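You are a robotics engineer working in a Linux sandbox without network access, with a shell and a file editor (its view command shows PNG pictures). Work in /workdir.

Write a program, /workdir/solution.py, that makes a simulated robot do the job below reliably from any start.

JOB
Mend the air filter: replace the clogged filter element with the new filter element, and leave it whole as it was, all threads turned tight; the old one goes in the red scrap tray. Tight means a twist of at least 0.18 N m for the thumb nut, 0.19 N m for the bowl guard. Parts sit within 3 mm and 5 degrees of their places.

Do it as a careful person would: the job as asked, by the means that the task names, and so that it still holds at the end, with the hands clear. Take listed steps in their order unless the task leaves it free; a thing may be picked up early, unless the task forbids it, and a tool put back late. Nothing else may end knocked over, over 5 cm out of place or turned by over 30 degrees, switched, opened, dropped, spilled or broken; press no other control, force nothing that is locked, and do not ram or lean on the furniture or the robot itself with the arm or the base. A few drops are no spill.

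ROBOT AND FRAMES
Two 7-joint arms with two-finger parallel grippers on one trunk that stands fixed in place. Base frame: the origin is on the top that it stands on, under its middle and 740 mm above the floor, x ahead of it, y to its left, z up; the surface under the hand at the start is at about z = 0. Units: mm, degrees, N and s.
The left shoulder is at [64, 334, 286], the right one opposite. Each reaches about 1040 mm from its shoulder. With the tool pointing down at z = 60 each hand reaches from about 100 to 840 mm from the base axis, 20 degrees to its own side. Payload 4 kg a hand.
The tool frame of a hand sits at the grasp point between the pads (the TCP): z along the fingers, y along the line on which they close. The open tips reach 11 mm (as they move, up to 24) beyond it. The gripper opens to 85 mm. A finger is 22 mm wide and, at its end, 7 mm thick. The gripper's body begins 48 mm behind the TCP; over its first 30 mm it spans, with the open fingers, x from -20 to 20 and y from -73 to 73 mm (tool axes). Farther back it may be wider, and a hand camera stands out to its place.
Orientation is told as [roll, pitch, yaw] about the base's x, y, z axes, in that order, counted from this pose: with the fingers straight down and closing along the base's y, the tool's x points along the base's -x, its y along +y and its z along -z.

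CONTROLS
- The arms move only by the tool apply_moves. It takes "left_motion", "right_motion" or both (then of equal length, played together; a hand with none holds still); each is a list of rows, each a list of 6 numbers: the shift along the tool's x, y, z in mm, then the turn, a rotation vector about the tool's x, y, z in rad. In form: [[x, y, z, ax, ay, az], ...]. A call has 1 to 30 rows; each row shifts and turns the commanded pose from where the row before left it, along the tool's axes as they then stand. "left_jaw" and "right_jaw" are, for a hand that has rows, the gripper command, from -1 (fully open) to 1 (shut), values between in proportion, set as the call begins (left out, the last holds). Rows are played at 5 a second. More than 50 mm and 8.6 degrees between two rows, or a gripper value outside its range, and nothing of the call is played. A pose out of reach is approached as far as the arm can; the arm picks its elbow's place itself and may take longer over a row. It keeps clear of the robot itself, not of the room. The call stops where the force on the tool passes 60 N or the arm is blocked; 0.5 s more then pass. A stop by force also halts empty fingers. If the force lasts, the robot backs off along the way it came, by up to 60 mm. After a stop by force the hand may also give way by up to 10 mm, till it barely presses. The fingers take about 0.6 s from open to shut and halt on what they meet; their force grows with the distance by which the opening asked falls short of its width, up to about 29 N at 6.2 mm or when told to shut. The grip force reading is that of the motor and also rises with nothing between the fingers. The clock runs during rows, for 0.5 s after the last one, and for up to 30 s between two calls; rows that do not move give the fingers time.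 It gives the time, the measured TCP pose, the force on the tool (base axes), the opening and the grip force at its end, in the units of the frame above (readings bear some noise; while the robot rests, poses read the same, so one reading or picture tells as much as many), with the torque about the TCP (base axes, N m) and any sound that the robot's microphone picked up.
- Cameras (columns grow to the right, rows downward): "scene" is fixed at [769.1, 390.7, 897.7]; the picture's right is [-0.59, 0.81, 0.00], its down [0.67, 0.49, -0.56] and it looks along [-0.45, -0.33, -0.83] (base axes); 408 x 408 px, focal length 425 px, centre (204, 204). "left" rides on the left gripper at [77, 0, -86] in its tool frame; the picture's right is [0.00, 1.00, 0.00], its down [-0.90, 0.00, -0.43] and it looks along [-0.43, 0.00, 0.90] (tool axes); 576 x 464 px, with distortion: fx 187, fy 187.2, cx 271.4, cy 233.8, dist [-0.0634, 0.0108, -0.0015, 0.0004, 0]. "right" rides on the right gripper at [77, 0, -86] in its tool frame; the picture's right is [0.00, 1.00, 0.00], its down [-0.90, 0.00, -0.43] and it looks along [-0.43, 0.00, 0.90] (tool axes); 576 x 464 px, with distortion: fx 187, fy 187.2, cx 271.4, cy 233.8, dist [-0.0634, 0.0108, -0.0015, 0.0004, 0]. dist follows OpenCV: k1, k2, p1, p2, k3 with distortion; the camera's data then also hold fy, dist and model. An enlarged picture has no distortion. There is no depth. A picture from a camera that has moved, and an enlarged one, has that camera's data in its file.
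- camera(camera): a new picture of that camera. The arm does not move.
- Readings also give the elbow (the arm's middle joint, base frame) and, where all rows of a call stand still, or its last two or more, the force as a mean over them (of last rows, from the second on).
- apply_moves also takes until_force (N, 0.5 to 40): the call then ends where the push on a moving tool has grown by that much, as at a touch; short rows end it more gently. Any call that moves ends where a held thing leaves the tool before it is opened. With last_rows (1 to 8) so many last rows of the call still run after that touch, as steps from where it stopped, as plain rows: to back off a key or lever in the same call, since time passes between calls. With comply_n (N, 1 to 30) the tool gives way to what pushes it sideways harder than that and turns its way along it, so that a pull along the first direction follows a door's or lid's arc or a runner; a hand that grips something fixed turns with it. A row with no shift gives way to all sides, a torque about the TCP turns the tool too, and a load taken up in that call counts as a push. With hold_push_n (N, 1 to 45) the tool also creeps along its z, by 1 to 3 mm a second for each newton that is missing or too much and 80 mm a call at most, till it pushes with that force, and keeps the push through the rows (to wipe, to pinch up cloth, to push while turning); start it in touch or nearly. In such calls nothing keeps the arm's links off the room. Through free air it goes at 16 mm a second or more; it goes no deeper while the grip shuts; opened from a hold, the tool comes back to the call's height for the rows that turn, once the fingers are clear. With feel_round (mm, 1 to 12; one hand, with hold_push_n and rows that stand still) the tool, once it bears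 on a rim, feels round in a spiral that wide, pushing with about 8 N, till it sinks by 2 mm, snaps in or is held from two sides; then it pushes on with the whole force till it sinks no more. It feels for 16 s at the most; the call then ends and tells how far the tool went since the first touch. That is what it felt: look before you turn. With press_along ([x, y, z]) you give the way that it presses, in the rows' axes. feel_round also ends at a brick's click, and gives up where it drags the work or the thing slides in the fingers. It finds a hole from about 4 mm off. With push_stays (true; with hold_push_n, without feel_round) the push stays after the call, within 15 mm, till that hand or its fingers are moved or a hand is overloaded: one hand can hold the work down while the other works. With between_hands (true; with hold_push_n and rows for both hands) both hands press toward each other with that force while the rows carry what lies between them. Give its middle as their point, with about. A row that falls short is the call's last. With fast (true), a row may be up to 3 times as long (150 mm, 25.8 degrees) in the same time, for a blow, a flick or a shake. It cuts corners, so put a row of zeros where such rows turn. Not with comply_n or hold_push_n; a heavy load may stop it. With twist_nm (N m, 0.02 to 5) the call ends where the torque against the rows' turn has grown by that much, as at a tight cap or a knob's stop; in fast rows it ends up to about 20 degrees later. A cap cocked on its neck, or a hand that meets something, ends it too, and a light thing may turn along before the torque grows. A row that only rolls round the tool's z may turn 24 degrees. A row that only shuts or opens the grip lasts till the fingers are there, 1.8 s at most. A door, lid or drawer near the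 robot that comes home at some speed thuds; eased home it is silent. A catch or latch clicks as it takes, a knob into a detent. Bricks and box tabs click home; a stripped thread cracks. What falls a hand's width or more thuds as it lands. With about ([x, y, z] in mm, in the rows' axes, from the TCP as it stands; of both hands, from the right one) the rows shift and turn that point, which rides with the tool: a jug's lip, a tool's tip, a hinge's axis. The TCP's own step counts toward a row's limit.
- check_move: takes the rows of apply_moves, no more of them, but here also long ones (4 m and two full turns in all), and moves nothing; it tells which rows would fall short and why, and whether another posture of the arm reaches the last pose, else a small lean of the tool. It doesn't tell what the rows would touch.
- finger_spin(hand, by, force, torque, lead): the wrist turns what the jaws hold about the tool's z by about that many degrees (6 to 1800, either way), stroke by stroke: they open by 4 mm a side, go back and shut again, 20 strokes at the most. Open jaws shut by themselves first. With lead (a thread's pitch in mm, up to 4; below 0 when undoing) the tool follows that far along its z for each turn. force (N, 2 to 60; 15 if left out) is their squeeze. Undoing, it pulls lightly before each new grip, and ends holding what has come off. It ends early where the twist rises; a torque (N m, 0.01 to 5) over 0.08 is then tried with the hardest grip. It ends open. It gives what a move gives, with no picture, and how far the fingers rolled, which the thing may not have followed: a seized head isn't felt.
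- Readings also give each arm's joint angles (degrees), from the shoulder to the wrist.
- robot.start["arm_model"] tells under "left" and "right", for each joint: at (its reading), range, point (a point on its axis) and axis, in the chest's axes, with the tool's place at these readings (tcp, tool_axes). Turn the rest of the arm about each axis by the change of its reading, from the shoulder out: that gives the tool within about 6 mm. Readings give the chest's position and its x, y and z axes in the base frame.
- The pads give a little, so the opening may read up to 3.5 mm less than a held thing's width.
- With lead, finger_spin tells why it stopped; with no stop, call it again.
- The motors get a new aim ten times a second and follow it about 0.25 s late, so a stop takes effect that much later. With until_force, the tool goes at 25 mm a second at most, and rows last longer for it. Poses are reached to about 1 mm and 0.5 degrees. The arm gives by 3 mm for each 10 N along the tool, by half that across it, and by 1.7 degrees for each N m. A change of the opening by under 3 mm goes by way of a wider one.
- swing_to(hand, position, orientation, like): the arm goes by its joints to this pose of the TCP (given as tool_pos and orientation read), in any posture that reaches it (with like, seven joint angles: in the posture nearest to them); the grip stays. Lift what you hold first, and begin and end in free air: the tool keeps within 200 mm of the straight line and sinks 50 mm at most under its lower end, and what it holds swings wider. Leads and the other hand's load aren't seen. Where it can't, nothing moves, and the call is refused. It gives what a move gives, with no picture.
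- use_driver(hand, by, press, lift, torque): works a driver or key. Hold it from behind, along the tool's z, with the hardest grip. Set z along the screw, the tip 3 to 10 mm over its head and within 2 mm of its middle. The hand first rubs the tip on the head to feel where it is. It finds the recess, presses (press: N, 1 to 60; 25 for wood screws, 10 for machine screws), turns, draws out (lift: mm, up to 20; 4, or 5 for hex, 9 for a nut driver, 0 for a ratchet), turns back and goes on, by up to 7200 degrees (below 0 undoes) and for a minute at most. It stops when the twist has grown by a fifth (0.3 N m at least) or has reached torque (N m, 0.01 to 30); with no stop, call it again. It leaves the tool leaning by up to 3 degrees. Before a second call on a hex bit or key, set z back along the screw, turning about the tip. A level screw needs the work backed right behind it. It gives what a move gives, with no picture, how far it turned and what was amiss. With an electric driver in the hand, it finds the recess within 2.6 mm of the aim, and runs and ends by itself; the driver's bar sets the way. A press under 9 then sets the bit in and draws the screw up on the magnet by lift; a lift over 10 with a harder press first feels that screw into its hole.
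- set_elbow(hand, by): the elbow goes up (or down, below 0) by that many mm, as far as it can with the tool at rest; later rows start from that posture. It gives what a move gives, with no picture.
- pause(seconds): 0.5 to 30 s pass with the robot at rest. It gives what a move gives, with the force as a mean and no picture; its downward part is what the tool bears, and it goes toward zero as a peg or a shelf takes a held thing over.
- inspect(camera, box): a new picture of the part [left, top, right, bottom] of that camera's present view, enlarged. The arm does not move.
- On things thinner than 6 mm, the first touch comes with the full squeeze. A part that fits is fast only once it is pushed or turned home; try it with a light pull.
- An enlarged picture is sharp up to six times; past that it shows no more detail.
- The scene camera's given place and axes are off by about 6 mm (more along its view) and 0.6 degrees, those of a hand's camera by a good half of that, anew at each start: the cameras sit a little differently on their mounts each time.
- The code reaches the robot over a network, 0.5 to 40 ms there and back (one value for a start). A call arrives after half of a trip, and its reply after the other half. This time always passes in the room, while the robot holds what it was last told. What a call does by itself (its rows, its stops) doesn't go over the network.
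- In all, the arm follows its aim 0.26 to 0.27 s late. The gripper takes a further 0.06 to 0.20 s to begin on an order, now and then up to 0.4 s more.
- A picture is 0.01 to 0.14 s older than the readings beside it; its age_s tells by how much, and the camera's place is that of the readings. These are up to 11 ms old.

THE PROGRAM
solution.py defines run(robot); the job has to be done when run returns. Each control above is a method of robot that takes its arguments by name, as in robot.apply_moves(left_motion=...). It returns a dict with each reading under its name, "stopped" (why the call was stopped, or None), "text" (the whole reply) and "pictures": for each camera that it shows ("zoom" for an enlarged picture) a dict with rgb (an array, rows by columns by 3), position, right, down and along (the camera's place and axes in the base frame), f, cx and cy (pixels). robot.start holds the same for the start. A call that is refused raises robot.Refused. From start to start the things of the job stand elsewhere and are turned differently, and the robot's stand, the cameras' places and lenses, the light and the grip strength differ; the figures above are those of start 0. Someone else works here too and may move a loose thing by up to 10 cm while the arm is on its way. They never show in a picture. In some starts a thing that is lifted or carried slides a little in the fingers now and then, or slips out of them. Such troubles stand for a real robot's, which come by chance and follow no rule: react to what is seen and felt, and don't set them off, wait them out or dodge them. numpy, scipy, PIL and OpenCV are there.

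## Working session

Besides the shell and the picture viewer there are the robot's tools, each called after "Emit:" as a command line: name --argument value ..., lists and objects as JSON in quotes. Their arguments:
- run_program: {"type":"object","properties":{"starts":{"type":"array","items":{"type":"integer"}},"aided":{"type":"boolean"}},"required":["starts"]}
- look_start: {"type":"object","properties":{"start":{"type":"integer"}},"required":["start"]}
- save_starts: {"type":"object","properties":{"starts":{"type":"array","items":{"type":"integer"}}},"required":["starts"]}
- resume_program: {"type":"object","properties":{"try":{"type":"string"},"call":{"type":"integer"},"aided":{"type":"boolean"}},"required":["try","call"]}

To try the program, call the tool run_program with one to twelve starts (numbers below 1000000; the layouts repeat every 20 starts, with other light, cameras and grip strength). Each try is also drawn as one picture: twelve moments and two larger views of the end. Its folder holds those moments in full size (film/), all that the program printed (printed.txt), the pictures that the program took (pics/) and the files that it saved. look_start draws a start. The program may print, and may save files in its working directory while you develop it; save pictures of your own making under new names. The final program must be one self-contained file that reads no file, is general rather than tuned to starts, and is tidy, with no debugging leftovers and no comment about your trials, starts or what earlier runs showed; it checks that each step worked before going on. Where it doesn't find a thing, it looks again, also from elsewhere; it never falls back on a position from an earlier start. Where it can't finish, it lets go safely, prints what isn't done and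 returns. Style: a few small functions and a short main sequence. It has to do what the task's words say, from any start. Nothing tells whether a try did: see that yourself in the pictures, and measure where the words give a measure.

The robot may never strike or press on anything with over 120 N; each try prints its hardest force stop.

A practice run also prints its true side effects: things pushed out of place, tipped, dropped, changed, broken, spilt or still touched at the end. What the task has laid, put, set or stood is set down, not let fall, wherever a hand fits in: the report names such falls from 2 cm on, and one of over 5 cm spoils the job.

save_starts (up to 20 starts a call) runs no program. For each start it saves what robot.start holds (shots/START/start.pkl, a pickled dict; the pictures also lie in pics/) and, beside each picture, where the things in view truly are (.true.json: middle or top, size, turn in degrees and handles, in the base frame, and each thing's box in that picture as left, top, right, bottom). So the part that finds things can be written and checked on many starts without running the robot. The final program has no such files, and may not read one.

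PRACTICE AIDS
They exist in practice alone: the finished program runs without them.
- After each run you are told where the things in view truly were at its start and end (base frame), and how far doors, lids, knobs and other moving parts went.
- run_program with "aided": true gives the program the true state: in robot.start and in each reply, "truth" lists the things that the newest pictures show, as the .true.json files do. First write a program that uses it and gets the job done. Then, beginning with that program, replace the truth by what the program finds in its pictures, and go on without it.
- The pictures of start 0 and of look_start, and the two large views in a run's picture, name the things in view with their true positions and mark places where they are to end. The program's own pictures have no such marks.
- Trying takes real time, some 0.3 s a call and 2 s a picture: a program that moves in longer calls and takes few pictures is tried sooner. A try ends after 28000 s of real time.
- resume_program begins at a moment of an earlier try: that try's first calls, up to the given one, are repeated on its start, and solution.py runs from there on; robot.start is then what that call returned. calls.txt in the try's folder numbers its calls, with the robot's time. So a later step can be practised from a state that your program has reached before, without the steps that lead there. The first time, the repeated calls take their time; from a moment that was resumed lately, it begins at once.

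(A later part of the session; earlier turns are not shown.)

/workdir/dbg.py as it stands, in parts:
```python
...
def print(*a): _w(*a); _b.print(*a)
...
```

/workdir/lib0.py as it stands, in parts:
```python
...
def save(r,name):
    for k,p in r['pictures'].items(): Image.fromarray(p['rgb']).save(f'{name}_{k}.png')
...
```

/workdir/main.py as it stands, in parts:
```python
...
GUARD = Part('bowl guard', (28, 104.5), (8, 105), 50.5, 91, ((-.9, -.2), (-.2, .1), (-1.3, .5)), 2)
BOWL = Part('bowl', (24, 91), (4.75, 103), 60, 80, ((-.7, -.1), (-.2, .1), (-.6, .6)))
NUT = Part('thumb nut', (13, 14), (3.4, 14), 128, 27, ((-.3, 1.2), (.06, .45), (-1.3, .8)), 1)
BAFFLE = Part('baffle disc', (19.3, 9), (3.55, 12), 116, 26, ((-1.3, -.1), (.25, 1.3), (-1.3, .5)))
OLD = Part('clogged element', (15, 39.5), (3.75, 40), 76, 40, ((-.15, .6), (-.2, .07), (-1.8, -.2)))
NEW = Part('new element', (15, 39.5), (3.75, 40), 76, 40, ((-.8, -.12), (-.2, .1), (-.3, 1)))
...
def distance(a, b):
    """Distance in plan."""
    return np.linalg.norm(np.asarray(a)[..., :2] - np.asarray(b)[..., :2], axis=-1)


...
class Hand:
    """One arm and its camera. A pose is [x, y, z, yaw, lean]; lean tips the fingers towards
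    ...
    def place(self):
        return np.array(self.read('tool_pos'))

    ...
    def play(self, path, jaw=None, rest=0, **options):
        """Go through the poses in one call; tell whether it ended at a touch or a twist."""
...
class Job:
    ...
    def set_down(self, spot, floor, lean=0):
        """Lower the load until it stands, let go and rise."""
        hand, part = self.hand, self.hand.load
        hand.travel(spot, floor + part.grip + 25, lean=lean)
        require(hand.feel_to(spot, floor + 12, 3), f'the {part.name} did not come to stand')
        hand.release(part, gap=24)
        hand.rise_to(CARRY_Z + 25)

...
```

```bash
cd /workdir; grep -h "shows_in_tray" runs/027_*/log.txt | cut -c1-70; grep -n -B14 -A14 "Could not park" runs/027_start76/log.txt | cut -c1-220; for d in runs/027_*; do echo $d $(grep -B3 "put_on/release" $d/log.txt | grep screw_tight | sed 's/.* M \(\S*\) .*/\1/' | tr '\n' ' '); done
```

```text
   > shows_in_tray ['clogged element'] 1.0
   > shows_in_tray ['clogged element'] 0.9943502824858756
   > shows_in_tray ['clogged element'] 1.0
   > shows_in_tray ['clogged element'] 0.9887005649717512
   > shows_in_tray ['clogged element'] 1.0
   > shows_in_tray ['clogged element'] 0.9887005649717512
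   > shows_in_tray ['clogged element'] 0.9999999999999999
   > shows_in_tray ['clogged element'] 1.0
   > shows_in_tray ['clogged element'] 0.9943502824858756
   > shows_in_tray ['clogged element'] 1.0
   > shows_in_tray ['clogged element'] 0.9887005649717514
   > shows_in_tray ['clogged element'] 1.0
385-336 718.7 put_on/pick_up/settle 1 [458.9, -224.1, 90.4] e [-0.2, -0.1, -0.1] [0.0, 0.0, 156.2] j7 -34.8 F [0.0, 0.7, 0.3] M 0.02 el 645.4 gf 0.0 op 81.7  
386-337 720.4 put_on/pick_up/grasp 1 [459.0, -223.9, 90.4] e [-0.1, 0.1, -0.1] [0.0, 0.0, 156.2] j7 -34.9 F [-0.1, 0.14, 0.37] M -0.01 el 645.4 gf 40.9 op 56.1  
387-338 inspect put_on/lower_on/load_offset/zoom real 1283
388-   > sight ['bowl guard'] [0.69, [0.91, 0.38]]
389-339 722.8 put_on/lower_on/travel/rise_to 7 [458.0, -223.1, 283.8] e [-1.1, 0.9, 2.8] [-0.1, -0.1, 156.2] j7 -36.9 F [0.7, -0.1, -1.5] M 0.0 el 690.9 gf 40.4 op 54.1  
390-340 724.4 swing_to put_on/lower_on/travel/swing [390.0, -84.4, 281.7] [0.2, 0.4, -167.7] [40.7, 15.3, 5.2, 93.3, -1.1, 71.1, -23.0] op 54.1 
391-341 inspect put_on/lower_on/load_offset/zoom real 1294
392-   > sight ['bowl guard'] [0.11, [-3.23, -6.06]]
393-Trouble: the bowl guard slid in the fingers.
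394-342 725.6 recover/feel_to 1 [390.2, -84.4, 281.6] e [0.6, 0.2, 0.6] [-0.1, 0.3, -167.7] j7 -22.6 F [0.9, -0.37, -0.72] M -0.02 el 692.0 gf 40.1 op 54.1  
395-343 731.0 swing_to recover/park/travel/swing [389.9, -184.9, 280.8] [-0.2, -0.1, 90.2] [25.8, 8.9, 2.7, 101.9, -0.5, 69.1, -112.7] op 54.1 
396-344 camera recover/park/look real 1310
397-345 743.5 swing_to recover/park/travel/swing [229.6, -84.7, 280.9] [0.0, -0.2, -5.9] [38.9, 1.3, -16.6, 110.5, 0.5, 68.2, 118.4] op 54.1 
398-346 750.6 park/set_down/travel/feel_to 30 [230.1, -85.2, 125.0] e [0.1, -0.7, 9.0] [0.0, -0.1, -5.9] j7 109.9 F [0.0, -0.5, -0.8] M -0.03 el 686.2 gf 40.0 op 54.1 the force on the tool changed by as much as was asked
399:Could not park the bowl guard: something is in the way.
400-347 751.5 recover/feel_to 26 [230.0, -85.3, 125.0] e [0.0, -0.8, 113.0] [-0.1, -0.1, -5.9] j7 109.9 F [-0.2, 0.0, 0.0] M 0.03 el 686.2 gf 39.7 op 54.1 the force on the tool changed by as much as was asked; the comman
401-348 752.5 recover/release 1 [230.0, -85.3, 124.9] e [0.0, -0.8, -0.1] [-0.1, -0.1, -5.9] j7 109.9 F [-0.21, -0.21, 0.06] M 0.0 el 686.5 gf 0.0 op 72.1  
402-349 753.9 recover/rise_to 4 [229.7, -82.7, 217.3] e [-0.3, 1.8, 2.3] [0.1, -0.2, -5.9] j7 115.6 F [0.6, -0.3, 0.9] M 0.02 el 706.0 gf 0.0 op 72.1  
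403-350 760.3 swing_to pick_up/find/look_down/travel/swing [187.1, -149.1, 299.6] [0.1, 0.1, -123.5] [52.9, -11.0, -1.4, 117.6, -0.2, 73.3, 2.3] op 72.1 
404-351 inspect put_on/pick_up/find/zoom real 1351
405-   > pick_out ['bowl guard'] [0.83, [199.03, -80.4]]
406-352 762.2 swing_to pick_up/find/look_down/travel/swing [166.9, -139.6, 299.3] [0.2, 0.1, -118.2] [55.1, -11.4, -4.3, 117.8, -0.7, 73.5, 2.7] op 72.1 
407-353 inspect put_on/pick_up/find/zoom real 1354
408-   > pick_out ['bowl guard'] [0.84, [199.18, -80.27]]
409-354 769.9 swing_to put_on/pick_up/travel/swing [198.5, -80.1, 215.0] [0.0, 0.1, 124.0] [48.6, 4.4, -13.0, 120.9, 1.3, 54.9, -118.4] op 72.1 
410-355 773.4 put_on/pick_up/travel/feel_to 15 [199.4, -80.9, 150.7] e [0.2, -0.6, 0.7] [0.0, 0.1, 124.0] j7 -121.1 F [0.4, 0.3, -0.3] M 0.03 el 699.4 gf 0.1 op 82.5  
411-356 inspect put_on/pick_up/zoom real 1366
412-   > sight ['bowl guard'] [0.79, [199.52, -80.7]]
413-357 777.1 put_on/pick_up/feel_to 13 [197.9, -80.9, 92.3] e [-1.6, -0.2, 0.3] [0.0, 0.1, 124.0] j7 -126.9 F [0.7, 0.6, 0.8] M 0.03 el 680.9 gf 0.1 op 82.5  
runs/027_start41 0.38 0.35 0.34 0.33 0.34 0.34
runs/027_start55 0.35 0.3 0.31 0.28 0.28 0.34
runs/027_start70 0.21 0.44 0.39 0.29 0.27 0.36
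runs/027_start71 0.39 0.23 0.34 0.3 0.36 0.31
runs/027_start72 0.1 0.3 0.27 0.27 0.3 0.33
runs/027_start74 0.26 0.26 0.45 0.26 0.34 0.32
runs/027_start75 0.24 0.38 0.47 0.29 0.33 0.32
runs/027_start76 0.32 0.25 0.35 0.3 0.27 0.3
runs/027_start77 0.07 0.38 0.45 0.33 0.33 0.37
runs/027_start78 0.27 0.35 0.33 0.26 0.34 0.37
runs/027_start79 0.25 0.36 0.37 0.28 0.28 0.34
runs/027_start80 0.35 0.26 0.5 0.32 0.31 0.31
```

View /workdir/runs/027_start76/film.png

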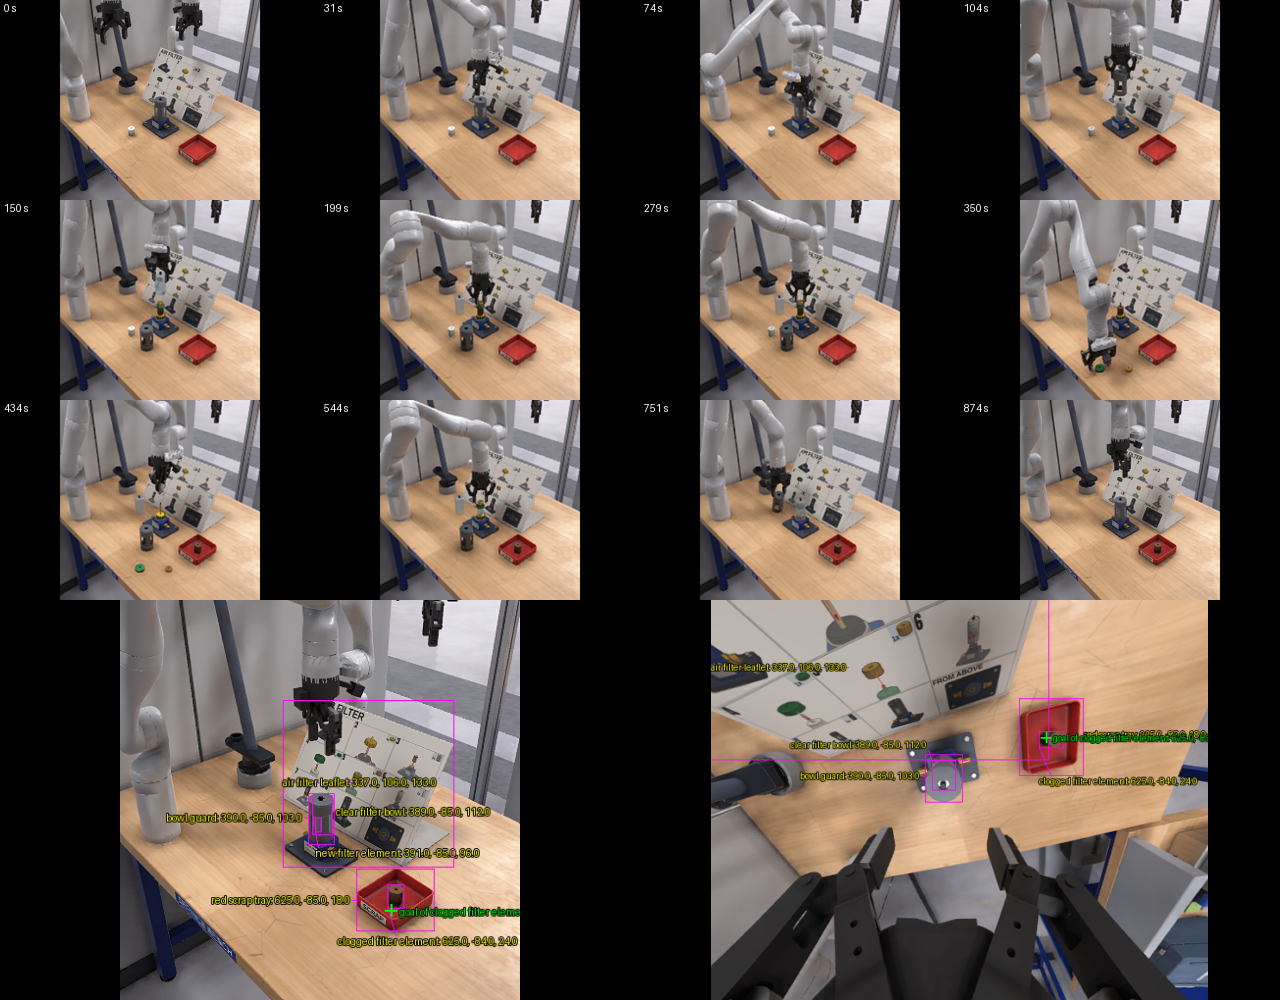

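```bash
cd /workdir; sed -i 's/floor + part.grip + 25, lean=lean/floor + part.grip + 40, lean=lean/' main.py; grep -n "put_on/release" runs/027_start72/log.txt runs/027_start76/log.txt | cut -c1-130; cat > solution.py <<'E'
import numpy as np
def run(robot):
    r = robot.apply_moves(right_motion=[[0]*6], right_jaw=1)
    print(r['right_opening'], r['right_torque'])
    out = []
    for i in range(16):
        r = robot.apply_moves(right_motion=[[0,0,0,0,0,-np.radians(1.0)], [0]*6, [0]*6])
        out.append(r['right_torque'][2])
    print(out)
E
```

```text
runs/027_start72/log.txt:206:175 426.6 put_on/release 1 [389.8, -86.0, 116.5] e [0.0, 0.0, -0.1] [-0.6, 0.4, -78.1] j7 67.8 F [-0.
runs/027_start72/log.txt:229:194 457.6 put_on/release 1 [389.9, -85.4, 142.2] e [-0.3, -0.1, -0.1] [-0.3, 0.0, -153.1] j7 -7.9 F [
runs/027_start72/log.txt:322:283 614.8 put_on/release 1 [390.2, -84.8, 153.8] e [0.1, 0.9, -3.2] [0.0, 0.0, -110.9] j7 1.5 F [-0.0
runs/027_start72/log.txt:349:306 652.7 put_on/release 1 [390.4, -85.4, 139.4] e [-0.3, -0.3, -0.1] [-0.1, 0.0, -167.8] j7 -22.4 F 
runs/027_start72/log.txt:410:363 759.6 put_on/release 1 [389.8, -85.4, 142.4] e [-0.2, -0.4, 0.5] [-0.1, -0.1, -116.7] j7 10.1 F [
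runs/027_start76/log.txt:223:188 443.9 put_on/release 1 [389.8, -85.1, 115.7] e [0.0, -0.6, 0.0] [0.1, 0.0, -167.7] j7 -21.2 F [0.
runs/027_start76/log.txt:250:211 480.4 put_on/release 1 [389.5, -84.7, 142.4] e [-0.3, -0.6, -0.1] [0.0, 0.1, -96.8] j7 43.4 F [-0
runs/027_start76/log.txt:341:298 635.5 put_on/release 1 [390.1, -83.1, 154.1] e [0.6, 0.5, -2.6] [0.2, 0.2, -136.7] j7 -24.9 F [0.
runs/027_start76/log.txt:370:323 695.0 put_on/release 1 [390.1, -85.1, 141.1] e [0.2, -0.5, -0.1] [0.1, 0.0, -20.7] j7 123.0 F [-0
runs/027_start76/log.txt:457:399 871.3 put_on/release 1 [390.3, -84.0, 142.3] e [1.2, 0.6, 0.8] [0.1, 0.3, -104.7] j7 15.4 F [0.35
```

Emit:
resume_program --try "027_start72" --call 283

```text
start 72: the program ran to its end; ended at 626 s after 17 calls; force stops 0; side effects: af nut is still touched; picture: runs/028_start72/film.png
truly, at the start (base frame, mm): new filter element middle [353.0, -7.0, 20.0], turned -55.0 degrees; clear filter bowl middle [390.0, -85.0, 112.0], turned 0.0 degrees; bowl guard middle [390.0, -85.0, 103.0], turned 0.0 degrees; scrap top [625.0, -85.0, 4.0], turned 0.0 degrees; air filter leaflet middle [505.0, 206.0, 133.0], turned 1.0 degrees
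truly, at the end (base frame, mm): swirl ring middle [391.0, -85.0, 71.0], turned 0.0 degrees; new filter element middle [389.0, -85.0, 96.0], turned -55.0 degrees; baffle disc middle [390.0, -84.0, 122.0], turned 125.0 degrees; clear filter bowl middle [331.0, -227.0, 52.0], turned 34.0 degrees; thumb nut middle [390.0, -85.0, 135.0], turned 96.0 degrees; bowl guard middle [450.0, -225.0, 52.0], turned 174.0 degrees; clogged filter element middle [625.0, -85.0, 24.0], turned 98.0 degrees; scrap top [625.0, -85.0, 4.0], turned 0.0 degrees; red scrap tray middle [625.0, -85.0, 18.0], turned 0.0 degrees; air filter leaflet middle [505.0, 206.0, 133.0], turned 1.0 degrees
26.9 [-0.06, -0.05, 0.28]
[0.27, 0.13, -0.13, -0.19, -0.12, -0.09, -0.29, -0.23, -0.2, -0.21, -0.14, -0.19, -0.09, -0.13, -0.29, -0.2]
```

Emit:
resume_program --try "027_start76" --call 399

```text
start 76: the program ran to its end; ended at 884 s after 17 calls; force stops 0; side effects: none; picture: runs/029_start76/film.png
truly, at the start (base frame, mm): new filter element middle [348.0, -224.0, 20.0], turned -32.0 degrees; clear filter bowl middle [390.0, -85.0, 112.0], turned 0.0 degrees; bowl guard middle [390.0, -85.0, 103.0], turned 0.0 degrees; clogged filter element middle [390.0, -85.0, 96.0], turned 0.0 degrees; scrap top [625.0, -85.0, 4.0], turned 0.0 degrees; air filter leaflet middle [337.0, 106.0, 133.0], turned 3.0 degrees
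truly, at the end (base frame, mm): swirl ring middle [390.0, -85.0, 71.0], turned 0.0 degrees; new filter element middle [390.0, -85.0, 96.0], turned 3.0 degrees; baffle disc middle [390.0, -85.0, 122.0], turned 67.0 degrees; clear filter bowl middle [390.0, -86.0, 112.0], turned -141.0 degrees; thumb nut middle [390.0, -85.0, 135.0], turned -119.0 degrees; bowl guard middle [445.0, -277.0, 28.0], turned 166.0 degrees; clogged filter element middle [625.0, -85.0, 24.0], turned 40.0 degrees; scrap top [625.0, -85.0, 4.0], turned 0.0 degrees; air filter leaflet middle [337.0, 106.0, 133.0], turned 3.0 degrees; red scrap tray middle [625.0, -85.0, 18.0], turned 0.0 degrees
0.0 [0.04, 0.02, 0.01]
[-0.03, 0.03, -0.01, 0.0, 0.01, -0.01, 0.0, 0.01, 0.02, 0.02, 0.0, 0.04, -0.03, -0.01, -0.02, -0.03]
```

Emit:
resume_program --try "027_start72" --call 363

```text
start 72: the program ran to its end; ended at 773 s after 17 calls; force stops 0; side effects: af guard is still touched; picture: runs/030_start72/film.png
truly, at the start (base frame, mm): new filter element middle [353.0, -7.0, 20.0], turned -55.0 degrees; clear filter bowl middle [390.0, -85.0, 112.0], turned 0.0 degrees; bowl guard middle [390.0, -85.0, 103.0], turned 0.0 degrees; scrap top [625.0, -85.0, 4.0], turned 0.0 degrees; air filter leaflet middle [505.0, 206.0, 133.0], turned 1.0 degrees
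truly, at the end (base frame, mm): swirl ring middle [391.0, -85.0, 71.0], turned 0.0 degrees; new filter element middle [389.0, -85.0, 96.0], turned -55.0 degrees; baffle disc middle [390.0, -84.0, 122.0], turned 124.0 degrees; clear filter bowl middle [390.0, -85.0, 112.0], turned 100.0 degrees; thumb nut middle [390.0, -85.0, 135.0], turned 89.0 degrees; bowl guard middle [390.0, -85.0, 103.0], turned -122.0 degrees; clogged filter element middle [625.0, -85.0, 24.0], turned 98.0 degrees; scrap top [625.0, -85.0, 4.0], turned 0.0 degrees; red scrap tray middle [625.0, -85.0, 18.0], turned 0.0 degrees; air filter leaflet middle [505.0, 206.0, 133.0], turned 1.0 degrees
56.1 [-0.02, 0.02, 0.0]
[-0.23, -0.32, -0.32, -0.28, -0.24, -0.28, -0.31, -0.24, -0.24, -0.19, -0.2, -0.18, -0.17, -0.16, -0.14, -0.14]
```

```bash
cd /workdir; cat > drop.py <<'E'


# ---- staging: let the load go at a random point of some carries
_swing, _job_run, _plan = Hand.swing, run, {}
def _staged_swing(self, goal):
    part = self.load
    if part in _plan and not self.standing_lean and distance(goal, self.aim) > 40:
        _plan[part][0] -= 1
        if _plan[part][0] < 0:
            _, share = _plan.pop(part)
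            if share: _swing(self, self.aim + share * (np.array(goal) - self.aim))
            print('staged drop of', part.name, 'at', self.place.round())
            self.play([], jaw=2 * part.rim[0] + 6, rest=1)
    _swing(self, goal)
Hand.swing = _staged_swing
def run(robot):
    rng = np.random.default_rng(int(robot.start['pictures']['left']['rgb'].sum()) % 100000)
    parts = [GUARD, BOWL, NUT, BAFFLE, OLD, NEW]
    for i in rng.choice(6, 3, replace=False):
        _plan[parts[i]] = [int(rng.integers(0, 3 if i < 4 else 1)), max(rng.uniform(-0.25, 1), 0)]
    _job_run(robot)
E
cat main.py drop.py dbg.py > solution.py
```

```text
(no output)
```

Emit:
run_program --starts '[82,83,84,85,86,87,88,89]'

```text
start 82: the program ran to its end; ended at 570 s after 293 calls; force stops 0; side effects: none; picture: runs/031_start82/film.png
truly, at the start (base frame, mm): swirl ring middle [460.0, 85.0, 71.0], turned 180.0 degrees; new filter element middle [753.0, 27.0, 20.0], turned -36.0 degrees; clear filter bowl middle [460.0, 85.0, 112.0], turned 180.0 degrees; bowl guard middle [460.0, 85.0, 103.0], turned 180.0 degrees; clogged filter element middle [460.0, 85.0, 96.0], turned 180.0 degrees; scrap top [225.0, 85.0, 4.0], turned 180.0 degrees; air filter leaflet middle [471.0, -215.0, 133.0], turned 164.0 degrees; red scrap tray middle [225.0, 85.0, 18.0], turned 180.0 degrees
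truly, at the end (base frame, mm): swirl ring middle [460.0, 85.0, 71.0], turned -180.0 degrees; new filter element middle [753.0, 27.0, 20.0], turned -36.0 degrees; baffle disc middle [460.0, 85.0, 122.0], turned -180.0 degrees; clear filter bowl middle [391.0, 224.0, 52.0], turned -148.0 degrees; thumb nut middle [553.0, -69.0, 14.0], turned 38.0 degrees; bowl guard middle [519.0, 225.0, 52.0], turned -137.0 degrees; clogged filter element middle [460.0, 85.0, 96.0], turned -180.0 degrees; scrap top [225.0, 85.0, 4.0], turned 180.0 degrees; red scrap tray middle [225.0, 85.0, 18.0], turned 180.0 degrees; air filter leaflet middle [471.0, -215.0, 133.0], turned 164.0 degrees
Trouble: the thumb nut slipped out of the fingers.
Trouble: the thumb nut is not to be seen.
Trouble: the thumb nut is not to be seen.
Trouble: the thumb nut is not to be seen.
Trouble: the thumb nut is not to be seen.
Trouble: the thumb nut is not to be seen.
Stopped, as the thumb nut is not to be seen. Not done: take off the thumb nut, take off the baffle disc, scrap the clogged element, fit the new element, fit the baffle disc, fit the thumb nut, fit the bowl, fit the bowl guard.

start 83: the program ran to its end; ended at 936 s after 449 calls; force stops 0; side effects: none; picture: runs/031_start83/film.png
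truly, at the start (base frame, mm): swirl ring middle [390.0, -85.0, 71.0], turned 0.0 degrees; new filter element middle [238.0, -51.0, 20.0], turned 165.0 degrees; clear filter bowl middle [390.0, -85.0, 112.0], turned 0.0 degrees; bowl guard middle [390.0, -85.0, 103.0], turned 0.0 degrees; clogged filter element middle [390.0, -85.0, 96.0], turned 0.0 degrees; scrap top [625.0, -85.0, 4.0], turned 0.0 degrees; air filter leaflet middle [405.0, 122.0, 133.0], turned 0.0 degrees
truly, at the end (base frame, mm): new filter element middle [390.0, -86.0, 96.0], turned -177.0 degrees; clear filter bowl middle [390.0, -86.0, 112.0], turned 60.0 degrees; thumb nut middle [390.0, -85.0, 135.0], turned -101.0 degrees; bowl guard middle [390.0, -85.0, 103.0], turned -178.0 degrees; clogged filter element middle [625.0, -83.0, 24.0], turned 54.0 degrees; scrap top [625.0, -85.0, 4.0], turned 0.0 degrees; air filter leaflet middle [405.0, 122.0, 133.0], turned 0.0 degrees; red scrap tray middle [625.0, -85.0, 18.0], turned 0.0 degrees
staged drop of bowl guard at [ 388. -188.  282.]
Trouble: the bowl guard slipped out of the fingers.
staged drop of clogged element at [443. -96. 230.]
Trouble: the clogged element slipped out of the fingers.
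staged drop of new element at [238. -49. 231.]
Trouble: the new element slipped out of the fingers.
The filter is mended.

start 84: the program ran to its end; ended at 811 s after 399 calls; force stops 0; side effects: none; picture: runs/031_start84/film.png
truly, at the start (base frame, mm): swirl ring middle [390.0, -85.0, 71.0], turned 0.0 degrees; new filter element middle [231.0, -124.0, 20.0], turned -126.0 degrees; clear filter bowl middle [390.0, -85.0, 112.0], turned 0.0 degrees; bowl guard middle [390.0, -85.0, 103.0], turned 0.0 degrees; clogged filter element middle [390.0, -85.0, 96.0], turned 0.0 degrees; scrap top [625.0, -85.0, 4.0], turned 0.0 degrees; air filter leaflet middle [452.0, 146.0, 133.0], turned 8.0 degrees
truly, at the end (base frame, mm): swirl ring middle [390.0, -85.0, 71.0], turned 0.0 degrees; new filter element middle [390.0, -86.0, 96.0], turned -124.0 degrees; clear filter bowl middle [390.0, -85.0, 112.0], turned 27.0 degrees; thumb nut middle [390.0, -85.0, 135.0], turned 178.0 degrees; bowl guard middle [390.0, -85.0, 103.0], turned -114.0 degrees; clogged filter element middle [625.0, -85.0, 24.0], turned 9.0 degrees; scrap top [625.0, -85.0, 4.0], turned 0.0 degrees; air filter leaflet middle [452.0, 146.0, 133.0], turned 8.0 degrees; red scrap tray middle [625.0, -85.0, 18.0], turned 0.0 degrees
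staged drop of thumb nut at [ 538. -221.  217.]
Trouble: the thumb nut slipped out of the fingers.
staged drop of baffle disc at [390. -85. 218.]
Trouble: the baffle disc slipped out of the fingers.
staged drop of new element at [ 253. -119.  230.]
Trouble: the new element slipped out of the fingers.
The filter is mended.

start 85: the program ran to its end; ended at 602 s after 298 calls; force stops 0; side effects: af clogged was dropped, not set down; picture: runs/031_start85/film.png
truly, at the start (base frame, mm): new filter element middle [272.0, -11.0, 20.0], turned -74.0 degrees; clear filter bowl middle [390.0, -85.0, 112.0], turned 0.0 degrees; bowl guard middle [390.0, -85.0, 103.0], turned 0.0 degrees; clogged filter element middle [390.0, -85.0, 96.0], turned 0.0 degrees; scrap top [625.0, -85.0, 4.0], turned 0.0 degrees; air filter leaflet middle [506.0, 203.0, 133.0], turned 10.0 degrees
truly, at the end (base frame, mm): swirl ring middle [390.0, -85.0, 71.0], turned -1.0 degrees; new filter element middle [272.0, -11.0, 20.0], turned -74.0 degrees; baffle disc middle [610.0, -236.0, 6.0], turned -170.0 degrees; clear filter bowl middle [329.0, -215.0, 52.0], turned -141.0 degrees; thumb nut middle [231.0, -106.0, 7.0], turned 53.0 degrees; bowl guard middle [451.0, -224.0, 52.0], turned 174.0 degrees; clogged filter element middle [508.0, -97.0, 15.0], turned 112.0 degrees; scrap top [625.0, -85.0, 4.0], turned 0.0 degrees; air filter leaflet middle [506.0, 203.0, 133.0], turned 10.0 degrees
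staged drop of baffle disc at [ 389. -166.  216.]
Trouble: the baffle disc slipped out of the fingers.
staged drop of clogged element at [ 489. -105.  230.]
Trouble: the clogged element slipped out of the fingers.
Trouble: the clogged element is not to be seen.
Trouble: the clogged element is not to be seen.
Trouble: the clogged element is not to be seen.
Trouble: the clogged element is not to be seen.
Trouble: the clogged element is not to be seen.
Stopped, as the clogged element is not to be seen. Not done: scrap the clogged element, fit the new element, fit the baffle disc, fit the thumb nut, fit the bowl, fit the bowl guard.

start 86: the program ran to its end; ended at 555 s after 292 calls; force stops 0; side effects: af clogged on the floor; af clogged was dropped, not set down; picture: runs/031_start86/film.png
truly, at the start (base frame, mm): new filter element middle [630.0, 171.0, 20.0], turned -171.0 degrees; clear filter bowl middle [410.0, 85.0, 112.0], turned 180.0 degrees; bowl guard middle [410.0, 85.0, 103.0], turned 180.0 degrees; clogged filter element middle [410.0, 85.0, 96.0], turned 180.0 degrees; scrap top [175.0, 85.0, 4.0], turned 180.0 degrees; air filter leaflet middle [436.0, -215.0, 133.0], turned 164.0 degrees
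truly, at the end (base frame, mm): swirl ring middle [410.0, 85.0, 71.0], turned 180.0 degrees; new filter element middle [630.0, 171.0, 20.0], turned -171.0 degrees; baffle disc middle [590.0, 275.0, 6.0], turned -103.0 degrees; clear filter bowl middle [341.0, 231.0, 52.0], turned -158.0 degrees; thumb nut middle [569.0, 85.0, 7.0], turned -152.0 degrees; bowl guard middle [460.0, 225.0, 52.0], turned -170.0 degrees; scrap top [175.0, 85.0, 4.0], turned 180.0 degrees; air filter leaflet middle [436.0, -215.0, 133.0], turned 164.0 degrees
staged drop of clogged element at [350.  97. 230.]
Trouble: the clogged element slipped out of the fingers.
Trouble: the clogged element is not to be seen.
Trouble: the clogged element is not to be seen.
Trouble: the clogged element is not to be seen.
Trouble: the clogged element is not to be seen.
Trouble: the clogged element is not to be seen.
Stopped, as the clogged element is not to be seen. Not done: scrap the clogged element, fit the new element, fit the baffle disc, fit the thumb nut, fit the bowl, fit the bowl guard.

start 87: the program ran to its end; ended at 494 s after 274 calls; force stops 0; side effects: none; picture: runs/031_start87/film.png
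truly, at the start (base frame, mm): new filter element middle [502.0, -1.0, 20.0], turned -58.0 degrees; clear filter bowl middle [410.0, 85.0, 112.0], turned 180.0 degrees; bowl guard middle [410.0, 85.0, 103.0], turned 180.0 degrees; scrap top [175.0, 85.0, 4.0], turned 180.0 degrees; air filter leaflet middle [427.0, -215.0, 133.0], turned 171.0 degrees
truly, at the end (base frame, mm): swirl ring middle [410.0, 85.0, 71.0], turned -180.0 degrees; new filter element middle [502.0, -1.0, 20.0], turned -58.0 degrees; baffle disc middle [410.0, 85.0, 122.0], turned -180.0 degrees; clear filter bowl middle [570.0, 85.0, 52.0], turned -171.0 degrees; thumb nut middle [399.0, 176.0, 14.0], turned -112.0 degrees; bowl guard middle [459.0, 225.0, 52.0], turned -155.0 degrees; clogged filter element middle [410.0, 85.0, 96.0], turned -180.0 degrees; scrap top [175.0, 85.0, 4.0], turned 180.0 degrees; air filter leaflet middle [427.0, -215.0, 133.0], turned 171.0 degrees
staged drop of bowl at [555.  95. 270.]
Trouble: the bowl slipped out of the fingers.
staged drop of thumb nut at [410. 173. 217.]
Trouble: the thumb nut slipped out of the fingers.
Trouble: the thumb nut is not to be seen.
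Trouble: the thumb nut is not to be seen.
Trouble: the thumb nut is not to be seen.
Trouble: the thumb nut is not to be seen.
Trouble: the thumb nut is not to be seen.
Stopped, as the thumb nut is not to be seen. Not done: take off the thumb nut, take off the baffle disc, scrap the clogged element, fit the new element, fit the baffle disc, fit the thumb nut, fit the bowl, fit the bowl guard.

start 88: the program ran to its end; ended at 938 s after 433 calls; force stops 0; side effects: none; picture: runs/031_start88/film.png
truly, at the start (base frame, mm): new filter element middle [127.0, 41.0, 20.0], turned -35.0 degrees; clear filter bowl middle [390.0, -85.0, 112.0], turned 0.0 degrees; bowl guard middle [390.0, -85.0, 103.0], turned 0.0 degrees; clogged filter element middle [390.0, -85.0, 96.0], turned 0.0 degrees; scrap top [625.0, -85.0, 4.0], turned 0.0 degrees; air filter leaflet middle [485.0, 156.0, 133.0], turned 10.0 degrees
truly, at the end (base frame, mm): new filter element middle [389.0, -85.0, 96.0], turned -36.0 degrees; clear filter bowl middle [390.0, -85.0, 112.0], turned 178.0 degrees; bowl guard middle [390.0, -85.0, 103.0], turned -64.0 degrees; clogged filter element middle [625.0, -83.0, 24.0], turned 4.0 degrees; scrap top [625.0, -85.0, 4.0], turned 0.0 degrees; air filter leaflet middle [485.0, 156.0, 133.0], turned 10.0 degrees; red scrap tray middle [625.0, -85.0, 18.0], turned 0.0 degrees
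staged drop of bowl guard at [390. -86. 281.]
Trouble: the bowl guard slipped out of the fingers.
staged drop of baffle disc at [ 444. -291.  217.]
Trouble: the baffle disc slipped out of the fingers.
staged drop of bowl at [308. -90. 270.]
Trouble: the bowl slipped out of the fingers.
The filter is mended.

start 89: the program ran to its end; ended at 806 s after 355 calls; force stops 0; side effects: none; picture: runs/031_start89/film.png
truly, at the start (base frame, mm): swirl ring middle [390.0, -85.0, 71.0], turned 0.0 degrees; new filter element middle [346.0, -211.0, 20.0], turned 102.0 degrees; clear filter bowl middle [390.0, -85.0, 112.0], turned 0.0 degrees; bowl guard middle [390.0, -85.0, 103.0], turned 0.0 degrees; clogged filter element middle [390.0, -85.0, 96.0], turned 0.0 degrees; scrap top [625.0, -85.0, 4.0], turned 0.0 degrees; air filter leaflet middle [475.0, 122.0, 133.0], turned 1.0 degrees
truly, at the end (base frame, mm): swirl ring middle [390.0, -85.0, 71.0], turned -1.0 degrees; new filter element middle [389.0, -86.0, 96.0], turned 101.0 degrees; baffle disc middle [390.0, -85.0, 122.0], turned -78.0 degrees; clear filter bowl middle [27.0, -161.0, 24.0], turned -73.0 degrees; thumb nut middle [390.0, -85.0, 135.0], turned 20.0 degrees; bowl guard middle [460.0, -225.0, 52.0], turned -165.0 degrees; clogged filter element middle [624.0, -84.0, 24.0], turned 88.0 degrees; scrap top [625.0, -85.0, 4.0], turned 0.0 degrees; air filter leaflet middle [475.0, 122.0, 133.0], turned 1.0 degrees
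staged drop of baffle disc at [ 390. -149.  216.]
Trouble: the baffle disc slipped out of the fingers.
Trouble: the thumb nut is no longer where it was.
staged drop of bowl at [316. -90. 270.]
Trouble: the bowl slipped out of the fingers.
Trouble: a pose is out of reach.
Trouble: a pose is out of reach.
Trouble: a pose is out of reach.
Trouble: a pose is out of reach.
Trouble: a pose is out of reach.
Stopped, as a pose is out of reach. Not done: fit the bowl, fit the bowl guard.
```

```bash
cd /workdir; grep -B6 -A5 -m1 "slipped" runs/031_start82/log.txt | cut -c1-200; grep -A12 -m1 "clogged element slipped" runs/031_start85/log.txt | cut -c1-130; grep -A22 -m1 "clogged element slipped" runs/031_start85/log.txt | tail -8| cut -c1-130;  grep -A5 -m1 "nut slipped" runs/031_start87/log.txt | cut -c1-130; grep -B6 -m1 "out of reach" runs/031_start89/log.txt | cut -c1-200; echo; for f in runs/02[2-7]_*/log.txt; do grep -B1 "slipped out" $f | grep -v "^--" | cut -c1-110 | paste - - | sed "s|^|${f:5:11} |"; done | cut -c1-190
```

```text
112 264.5 unscrew/stroke/regrip/roll 10 [460.9, 84.9, 164.2] e [0.9, 0.2, 3.5] [0.0, 0.2, 32.1] j7 66.3 F [-0.1, 0.4, -0.7] M 0.03 el 493.7 gf 0.1 op 39.5  
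113 265.3 unscrew/stroke/regrip/settle 1 [459.0, 84.6, 161.4] e [-0.3, 0.2, 3.1] [0.1, 0.2, 32.2] j7 65.8 F [-0.1, 0.3, -0.6] M -0.01 el 493.2 gf 0.1 op 39.5  
114 266.2 unscrew/stroke/regrip/grasp 1 [459.1, 84.3, 161.3] e [-0.2, -0.1, 3.0] [0.0, 0.2, 32.2] j7 65.8 F [0.46, -0.88, 0.07] M -0.04 el 493.2 gf 39.4 op 27.5  
115 268.3 pull_off/unscrew/stroke/roll 7 [460.6, 84.8, 162.1] e [1.3, 0.4, 3.5] [0.1, 0.4, 171.8] j7 -16.7 F [2.2, 0.8, 0.4] M -0.01 el 651.4 gf 40.1 op 27.5  
116 269.4 pull_off/unscrew/is_fast/feel_to 3 [459.7, 84.7, 174.2] e [0.4, 0.3, 3.6] [0.0, 0.2, 171.2] j7 -16.6 F [0.5, -0.3, 0.6] M 0.03 el 653.9 gf 40.0 op 27.5  
117 271.7 take_off/take/pull_off/feel_to 11 [458.8, 84.8, 205.3] e [-1.0, 0.3, -11.7] [0.0, 0.1, 171.2] j7 -17.3 F [-0.6, -0.1, 0.2] M 0.03 el 662.3 gf 32.5 op 0.1 the held thing left the tool; the co
Trouble: the thumb nut slipped out of the fingers.
118 272.5 recover/rise_to 1 [458.6, 84.6, 214.7] e [-0.2, -0.2, -0.3] [0.0, 0.2, 171.2] j7 -17.5 F [-0.6, 0.3, -0.4] M -0.04 el 660.7 gf 32.2 op 0.1  
119 280.4 swing_to take/pull_off/travel/_staged_swing/swing [459.6, 84.7, 214.7] [-0.1, -0.1, 23.1] [32.0, 26.2, 0.8, 90.0, -0.3, 63.6, 125.8] op 0.1 
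120 281.7 take/pull_off/travel/feel_to 4 [459.6, 84.4, 200.5] e [-0.2, -0.1, -0.5] [-0.1, -0.1, 22.6] j7 126.1 F [-0.3, -0.5, 0.0] M 0.01 el 659.2 gf 0.0 op 46.3  
121 284.1 take_off/take/pull_off/feel_to 9 [460.1, 84.5, 162.3] e [0.3, -0.0, 0.3] [-0.1, -0.1, 22.6] j7 126.9 F [-0.4, -0.2, 0.6] M -0.02 el 652.7 gf 0.0 op 46.3  
122 284.8 take_off/take/pull_off/settle 1 [459.9, 84.4, 161.4] e [0.2, -0.2, 0.3] [-0.1, -0.1, 22.6] j7 126.9 F [0.2, -0.4, -0.4] M 0.01 el 648.0 gf 0.1 op 46.3  
Trouble: the clogged element slipped out of the fingers.
166 405.5 recover/rise_to 1 [488.9, -105.3, 229.7] e [0.1, -0.5, -0.3] [0.1, 0.0, 167.6] j7 -37.9 F [0.06, -0.26, -0.05] M 0.04 el
167 408.6 swing_to find_tray/look_down/travel/_staged_swing/swing [549.1, -116.4, 229.5] [0.1, -0.1, -156.0] [35.6, 34.6, 21.5, 74
168 camera scrap/in_tray/find_tray/look real 494
   > pick_out_tray [] [625. -84.]
   > shows_in_tray ['clogged element'] 0.0
169 410.5 swing_to find/look_down/travel/_staged_swing/swing [420.5, -142.4, 300.0] [-0.1, 0.0, -152.0] [27.2, 14.2, -0.1, 91.3, 0
170 inspect scrap/take/pick_up/find/zoom real 497
   > pick_out ['clogged element'] [0.26, [448.24, -203.45]]
   > pick_out_fallen ['clogged element'] [0.26, [459.25, -189.93], 40]
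171 412.9 swing_to find/look_down/travel/_staged_swing/swing [484.3, -76.0, 300.0] [0.1, -0.1, -148.5] [40.5, 26.3, 15.9, 74.2, -6
172 inspect scrap/take/pick_up/find/zoom real 502
   > pick_out ['clogged element'] [0.24, [520.11, -88.31]]
174 inspect scrap/take/pick_up/find/zoom real 507
   > pick_out ['clogged element'] [0.23, [486.18, -98.63]]
   > pick_out_fallen ['clogged element'] [0.49, [503.33, -94.4], 30]
175 418.5 swing_to find/look_down/travel/_staged_swing/swing [385.5, -183.8, 299.6] [0.0, 0.0, -153.0] [27.5, 7.6, 3.9, 99.7, -0.5
176 420.4 swing_to find/look_down/travel/_staged_swing/swing [473.5, -276.4, 299.6] [-0.2, -0.1, -172.0] [12.6, 15.6, 7.3, 89.5, -
177 inspect scrap/take/pick_up/find/zoom real 513
   > pick_out ['clogged element'] [0.24, [474.95, -221.61]]
   > pick_out_fallen ['clogged element'] [0.6, [508.01, -107.27], 95]
Trouble: the thumb nut slipped out of the fingers.
142 311.9 recover/rise_to 1 [409.9, 173.2, 217.3] e [0.3, 0.1, 0.3] [-0.1, 0.0, -98.4] j7 -101.9 F [-0.03, 0.34, -0.09] M -0.01 el
143 317.8 swing_to find/look_down/travel/_staged_swing/swing [339.9, 205.8, 300.9] [0.1, 0.2, 155.1] [22.3, 0.9, -1.2, 107.0, -0.1
144 inspect take_off/take/pick_up/find/zoom real 388
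   > pick_out ['thumb nut'] [0.3, [457.3, 78.93]]
145 319.7 swing_to find/look_down/travel/_staged_swing/swing [277.8, 282.5, 300.2] [0.3, 0.3, 166.4] [7.2, -10.9, -3.4, 117.4, -1.
327 710.9 swing_to find/look_down/travel/_staged_swing/swing [6.3, -121.7, 299.4] [0.0, -0.2, -74.6] [100.3, -11.7, -3.1, 118.1, -0.6, 73.8, 2.2] op 53.8 
328 inspect put_on/pick_up/find/zoom real 896
   > pick_out ['bowl'] [0.26, [51.56, -126.19]]
   > pick_out_fallen ['bowl'] [0.97, [19.93, -164.42], 15]
329 717.0 swing_to best/look_at_end/travel/_staged_swing/swing [-35.8, -179.0, 214.7] [0.1, 0.0, 14.8] [101.1, -11.6, -16.6, 134.6, -3.9, 56.6, 79.6] op 53.8 
330 723.4 best/look_at_end/travel/feel_to 30 [-37.5, -177.1, 124.3] e [-1.9, 2.2, 55.3] [-0.3, -0.2, 15.2] j7 18.4 F [0.1, 0.6, 0.1] M 0.0 el 660.6 gf 0.1 op 68.0  
Trouble: a pose is out of reach.

022_start41 130 276.8 swing_to take_off/park/set_down/travel/swing [629.5, 134.7, 206.3] [-0.2, -0.1, -124.1] [31.6, 46.3,	Trouble: the thumb nut slipped out of the fingers.
022_start43 324 639.8 put_on/lower_on/travel/rise_to 7 [338.8, -234.6, 270.6] e [-2.2, 0.1, -0.4] [-0.1, 0.0, 132.0] j7 -6	Trouble: the bowl guard slipped out of the fingers.
022_start44 132 307.1 park/set_down/travel/feel_to 30 [619.6, -234.7, 98.5] e [-0.4, 0.5, 46.5] [0.2, -0.1, 115.0] j7 -60.	Trouble: the thumb nut slipped out of the fingers.
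022_start53 47 108.7 take_off/pull_off/feel_to 25 [458.6, 83.7, 205.7] e [-1.1, -0.5, -65.3] [0.1, 0.0, -156.3] j7 -24.8 F	Trouble: the bowl guard slipped out of the fingers.
025_start55 67 181.1 stand_up/park/travel/rise_to 9 [541.2, 177.4, 239.7] e [1.4, 0.0, -41.3] [-0.6, 0.0, 70.0] j7 92.8 F 	Trouble: the bowl guard slipped out of the fingers.
026_start55 106 305.0 swing_to topple/travel/swing [587.7, 245.6, 270.3] [0.0, 0.3, 75.9] [17.1, 32.7, 15.2, 69.1, -8.6, 7	staging the bowl slipped out of the fingers
027_start41 124 273.2 take_off/take/pull_off/feel_to 11 [410.3, 85.0, 176.6] e [0.8, -0.3, -40.4] [0.2, 0.0, -164.8] j7 -3	Trouble: the thumb nut slipped out of the fingers.
027_start41 251 501.8 put_on/lower_on/travel/rise_to 7 [619.3, 88.4, 215.6] e [1.1, 1.5, -1.4] [-0.1, 0.0, 152.4] j7 12.0 	Trouble: the thumb nut slipped out of the fingers.
027_start55 128 297.7 park/set_down/travel/feel_to 30 [639.7, 194.6, 122.5] e [-0.3, 0.1, 70.5] [0.0, 0.1, -133.0] j7 -45.	Trouble: the thumb nut slipped out of the fingers.
```

```bash
cd /workdir; python3 - <<'E'
from PIL import Image
import glob
print(sorted(glob.glob('runs/031_start82/pics/1[2-4]*_zoom.png'))[:4])
a=sorted(glob.glob('runs/031_start82/pics/1[2-4]*_zoom.png'))[0]
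ims=[Image.open(f) for f in (a,'runs/031_start87/pics/144_zoom.png','runs/031_start85/pics/170_zoom.png')]
print([i.size for i in ims])
W=sum(i.width for i in ims);s=Image.new('RGB',(W,max(i.height for i in ims)));x=0
for i in ims: s.paste(i,(x,0));x+=i.width
s.thumbnail((1900,900));s.save('v/drops.png')
E
```

```text
[]Traceback (most recent call last):
  File "<stdin>", line 4, in <module>
IndexError: list index out of range
```

View /workdir/v/drops.png

```text
The path /workdir/v/drops.png does not exist. Please provide a valid path.
```

```bash
cd /workdir; ls runs/031_start82/pics | grep png | tr '\n' ' '; echo; ls runs/031_start87/pics | grep png| tr '\n' ' '; echo; ls runs/031_start85/pics | grep png| tr '\n' ' '; grep "pick_out \['thumb" runs/031_start82/log.txt | head -9
```

```text
000_left.png 000_right.png 000_scene.png 001_left.png 002_right.png 007_zoom.png 011_zoom.png 016_zoom.png 021_zoom.png 023_zoom.png 061_left.png 078_left.png 157_zoom.png 159_zoom.png 162_zoom.png 165_zoom.png 167_zoom.png 170_zoom.png 175_zoom.png 179_zoom.png 183_zoom.png 196_zoom.png 198_zoom.png 200_zoom.png 203_zoom.png 205_zoom.png 208_zoom.png 213_zoom.png 217_zoom.png 221_zoom.png 233_zoom.png 236_zoom.png 238_zoom.png 241_zoom.png 243_zoom.png 246_zoom.png 250_zoom.png 255_zoom.png 259_zoom.png 272_zoom.png 274_zoom.png 276_zoom.png 279_zoom.png 281_zoom.png 285_zoom.png 289_zoom.png 293_zoom.png 297_zoom.png 309_zoom.png 311_zoom.png 313_zoom.png 316_zoom.png 318_zoom.png 322_zoom.png 326_zoom.png 330_zoom.png 334_zoom.png 
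000_left.png 000_right.png 000_scene.png 001_left.png 002_right.png 007_zoom.png 011_zoom.png 016_zoom.png 021_zoom.png 023_zoom.png 061_left.png 081_left.png 087_zoom.png 091_zoom.png 098_left.png 177_zoom.png 179_zoom.png 181_zoom.png 184_zoom.png 188_zoom.png 191_zoom.png 193_zoom.png 195_zoom.png 199_zoom.png 202_zoom.png 206_zoom.png 208_zoom.png 210_zoom.png 213_zoom.png 217_zoom.png 220_zoom.png 222_zoom.png 226_zoom.png 228_zoom.png 233_zoom.png 235_zoom.png 237_zoom.png 240_zoom.png 243_zoom.png 246_zoom.png 248_zoom.png 251_zoom.png 255_zoom.png 257_zoom.png 261_zoom.png 263_zoom.png 265_zoom.png 269_zoom.png 272_zoom.png 275_zoom.png 277_zoom.png 279_zoom.png 283_zoom.png 285_zoom.png 290_zoom.png 292_zoom.png 294_zoom.png 297_zoom.png 300_zoom.png 303_zoom.png 305_zoom.png 308_zoom.png 312_zoom.png 314_zoom.png 
000_left.png 000_right.png 000_scene.png 001_left.png 002_right.png 009_zoom.png 013_zoom.png 018_zoom.png 023_zoom.png 025_zoom.png 061_right.png 079_right.png 152_right.png 172_zoom.png 176_zoom.png 181_right.png 203_right.png 205_zoom.png 207_zoom.png 209_zoom.png 212_zoom.png 215_zoom.png 218_zoom.png 220_zoom.png 224_zoom.png 226_zoom.png 231_right.png 233_zoom.png 235_zoom.png 237_zoom.png 240_zoom.png 242_zoom.png 245_zoom.png 247_zoom.png 252_zoom.png 254_zoom.png 258_right.png 260_zoom.png 262_zoom.png 264_zoom.png 266_zoom.png 268_zoom.png 271_zoom.png 274_zoom.png 276_zoom.png 280_zoom.png 282_zoom.png 286_right.png 288_zoom.png 291_zoom.png 293_zoom.png 296_zoom.png 298_zoom.png 301_zoom.png 303_zoom.png 307_zoom.png 310_zoom.png 314_right.png 316_zoom.png 318_zoom.png 320_zoom.png 322_zoom.png 325_zoom.png 327_zoom.png 330_zoom.png 333_zoom.png 337_zoom.png 339_zoom.png    > pick_out ['thumb nut'] [0.41, [508.97, 84.24]]
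   > pick_out ['thumb nut'] [0.45, [553.74, -68.04]]
   > pick_out ['thumb nut'] [0.39, [419.73, 86.79]]
   > pick_out ['thumb nut'] [0.0, [492.2, 113.64]]
   > pick_out ['thumb nut'] [0.07, [488.82, 392.08]]
   > pick_out ['thumb nut'] [0.0, [842.7, -73.66]]
   > pick_out ['thumb nut'] [0.0, [307.8, -114.26]]
   > pick_out ['thumb nut'] [0.0, [527.35, 41.89]]
   > pick_out ['thumb nut'] [0.0, [-72.65, 41.89]]
```

```bash
cd /workdir; python3 - <<'E'
from PIL import Image
ims=[Image.open(f) for f in ('runs/031_start82/pics/159_zoom.png','runs/031_start87/pics/177_zoom.png','runs/031_start85/pics/172_zoom.png')]
print([i.size for i in ims])
W=sum(i.width for i in ims);s=Image.new('RGB',(W,max(i.height for i in ims)));x=0
for i in ims: s.paste(i,(x,0));x+=i.width
s.thumbnail((1900,900));s.save('v/drops.png')
E
```

```text
[(576, 461), (576, 461), (576, 461)]
```

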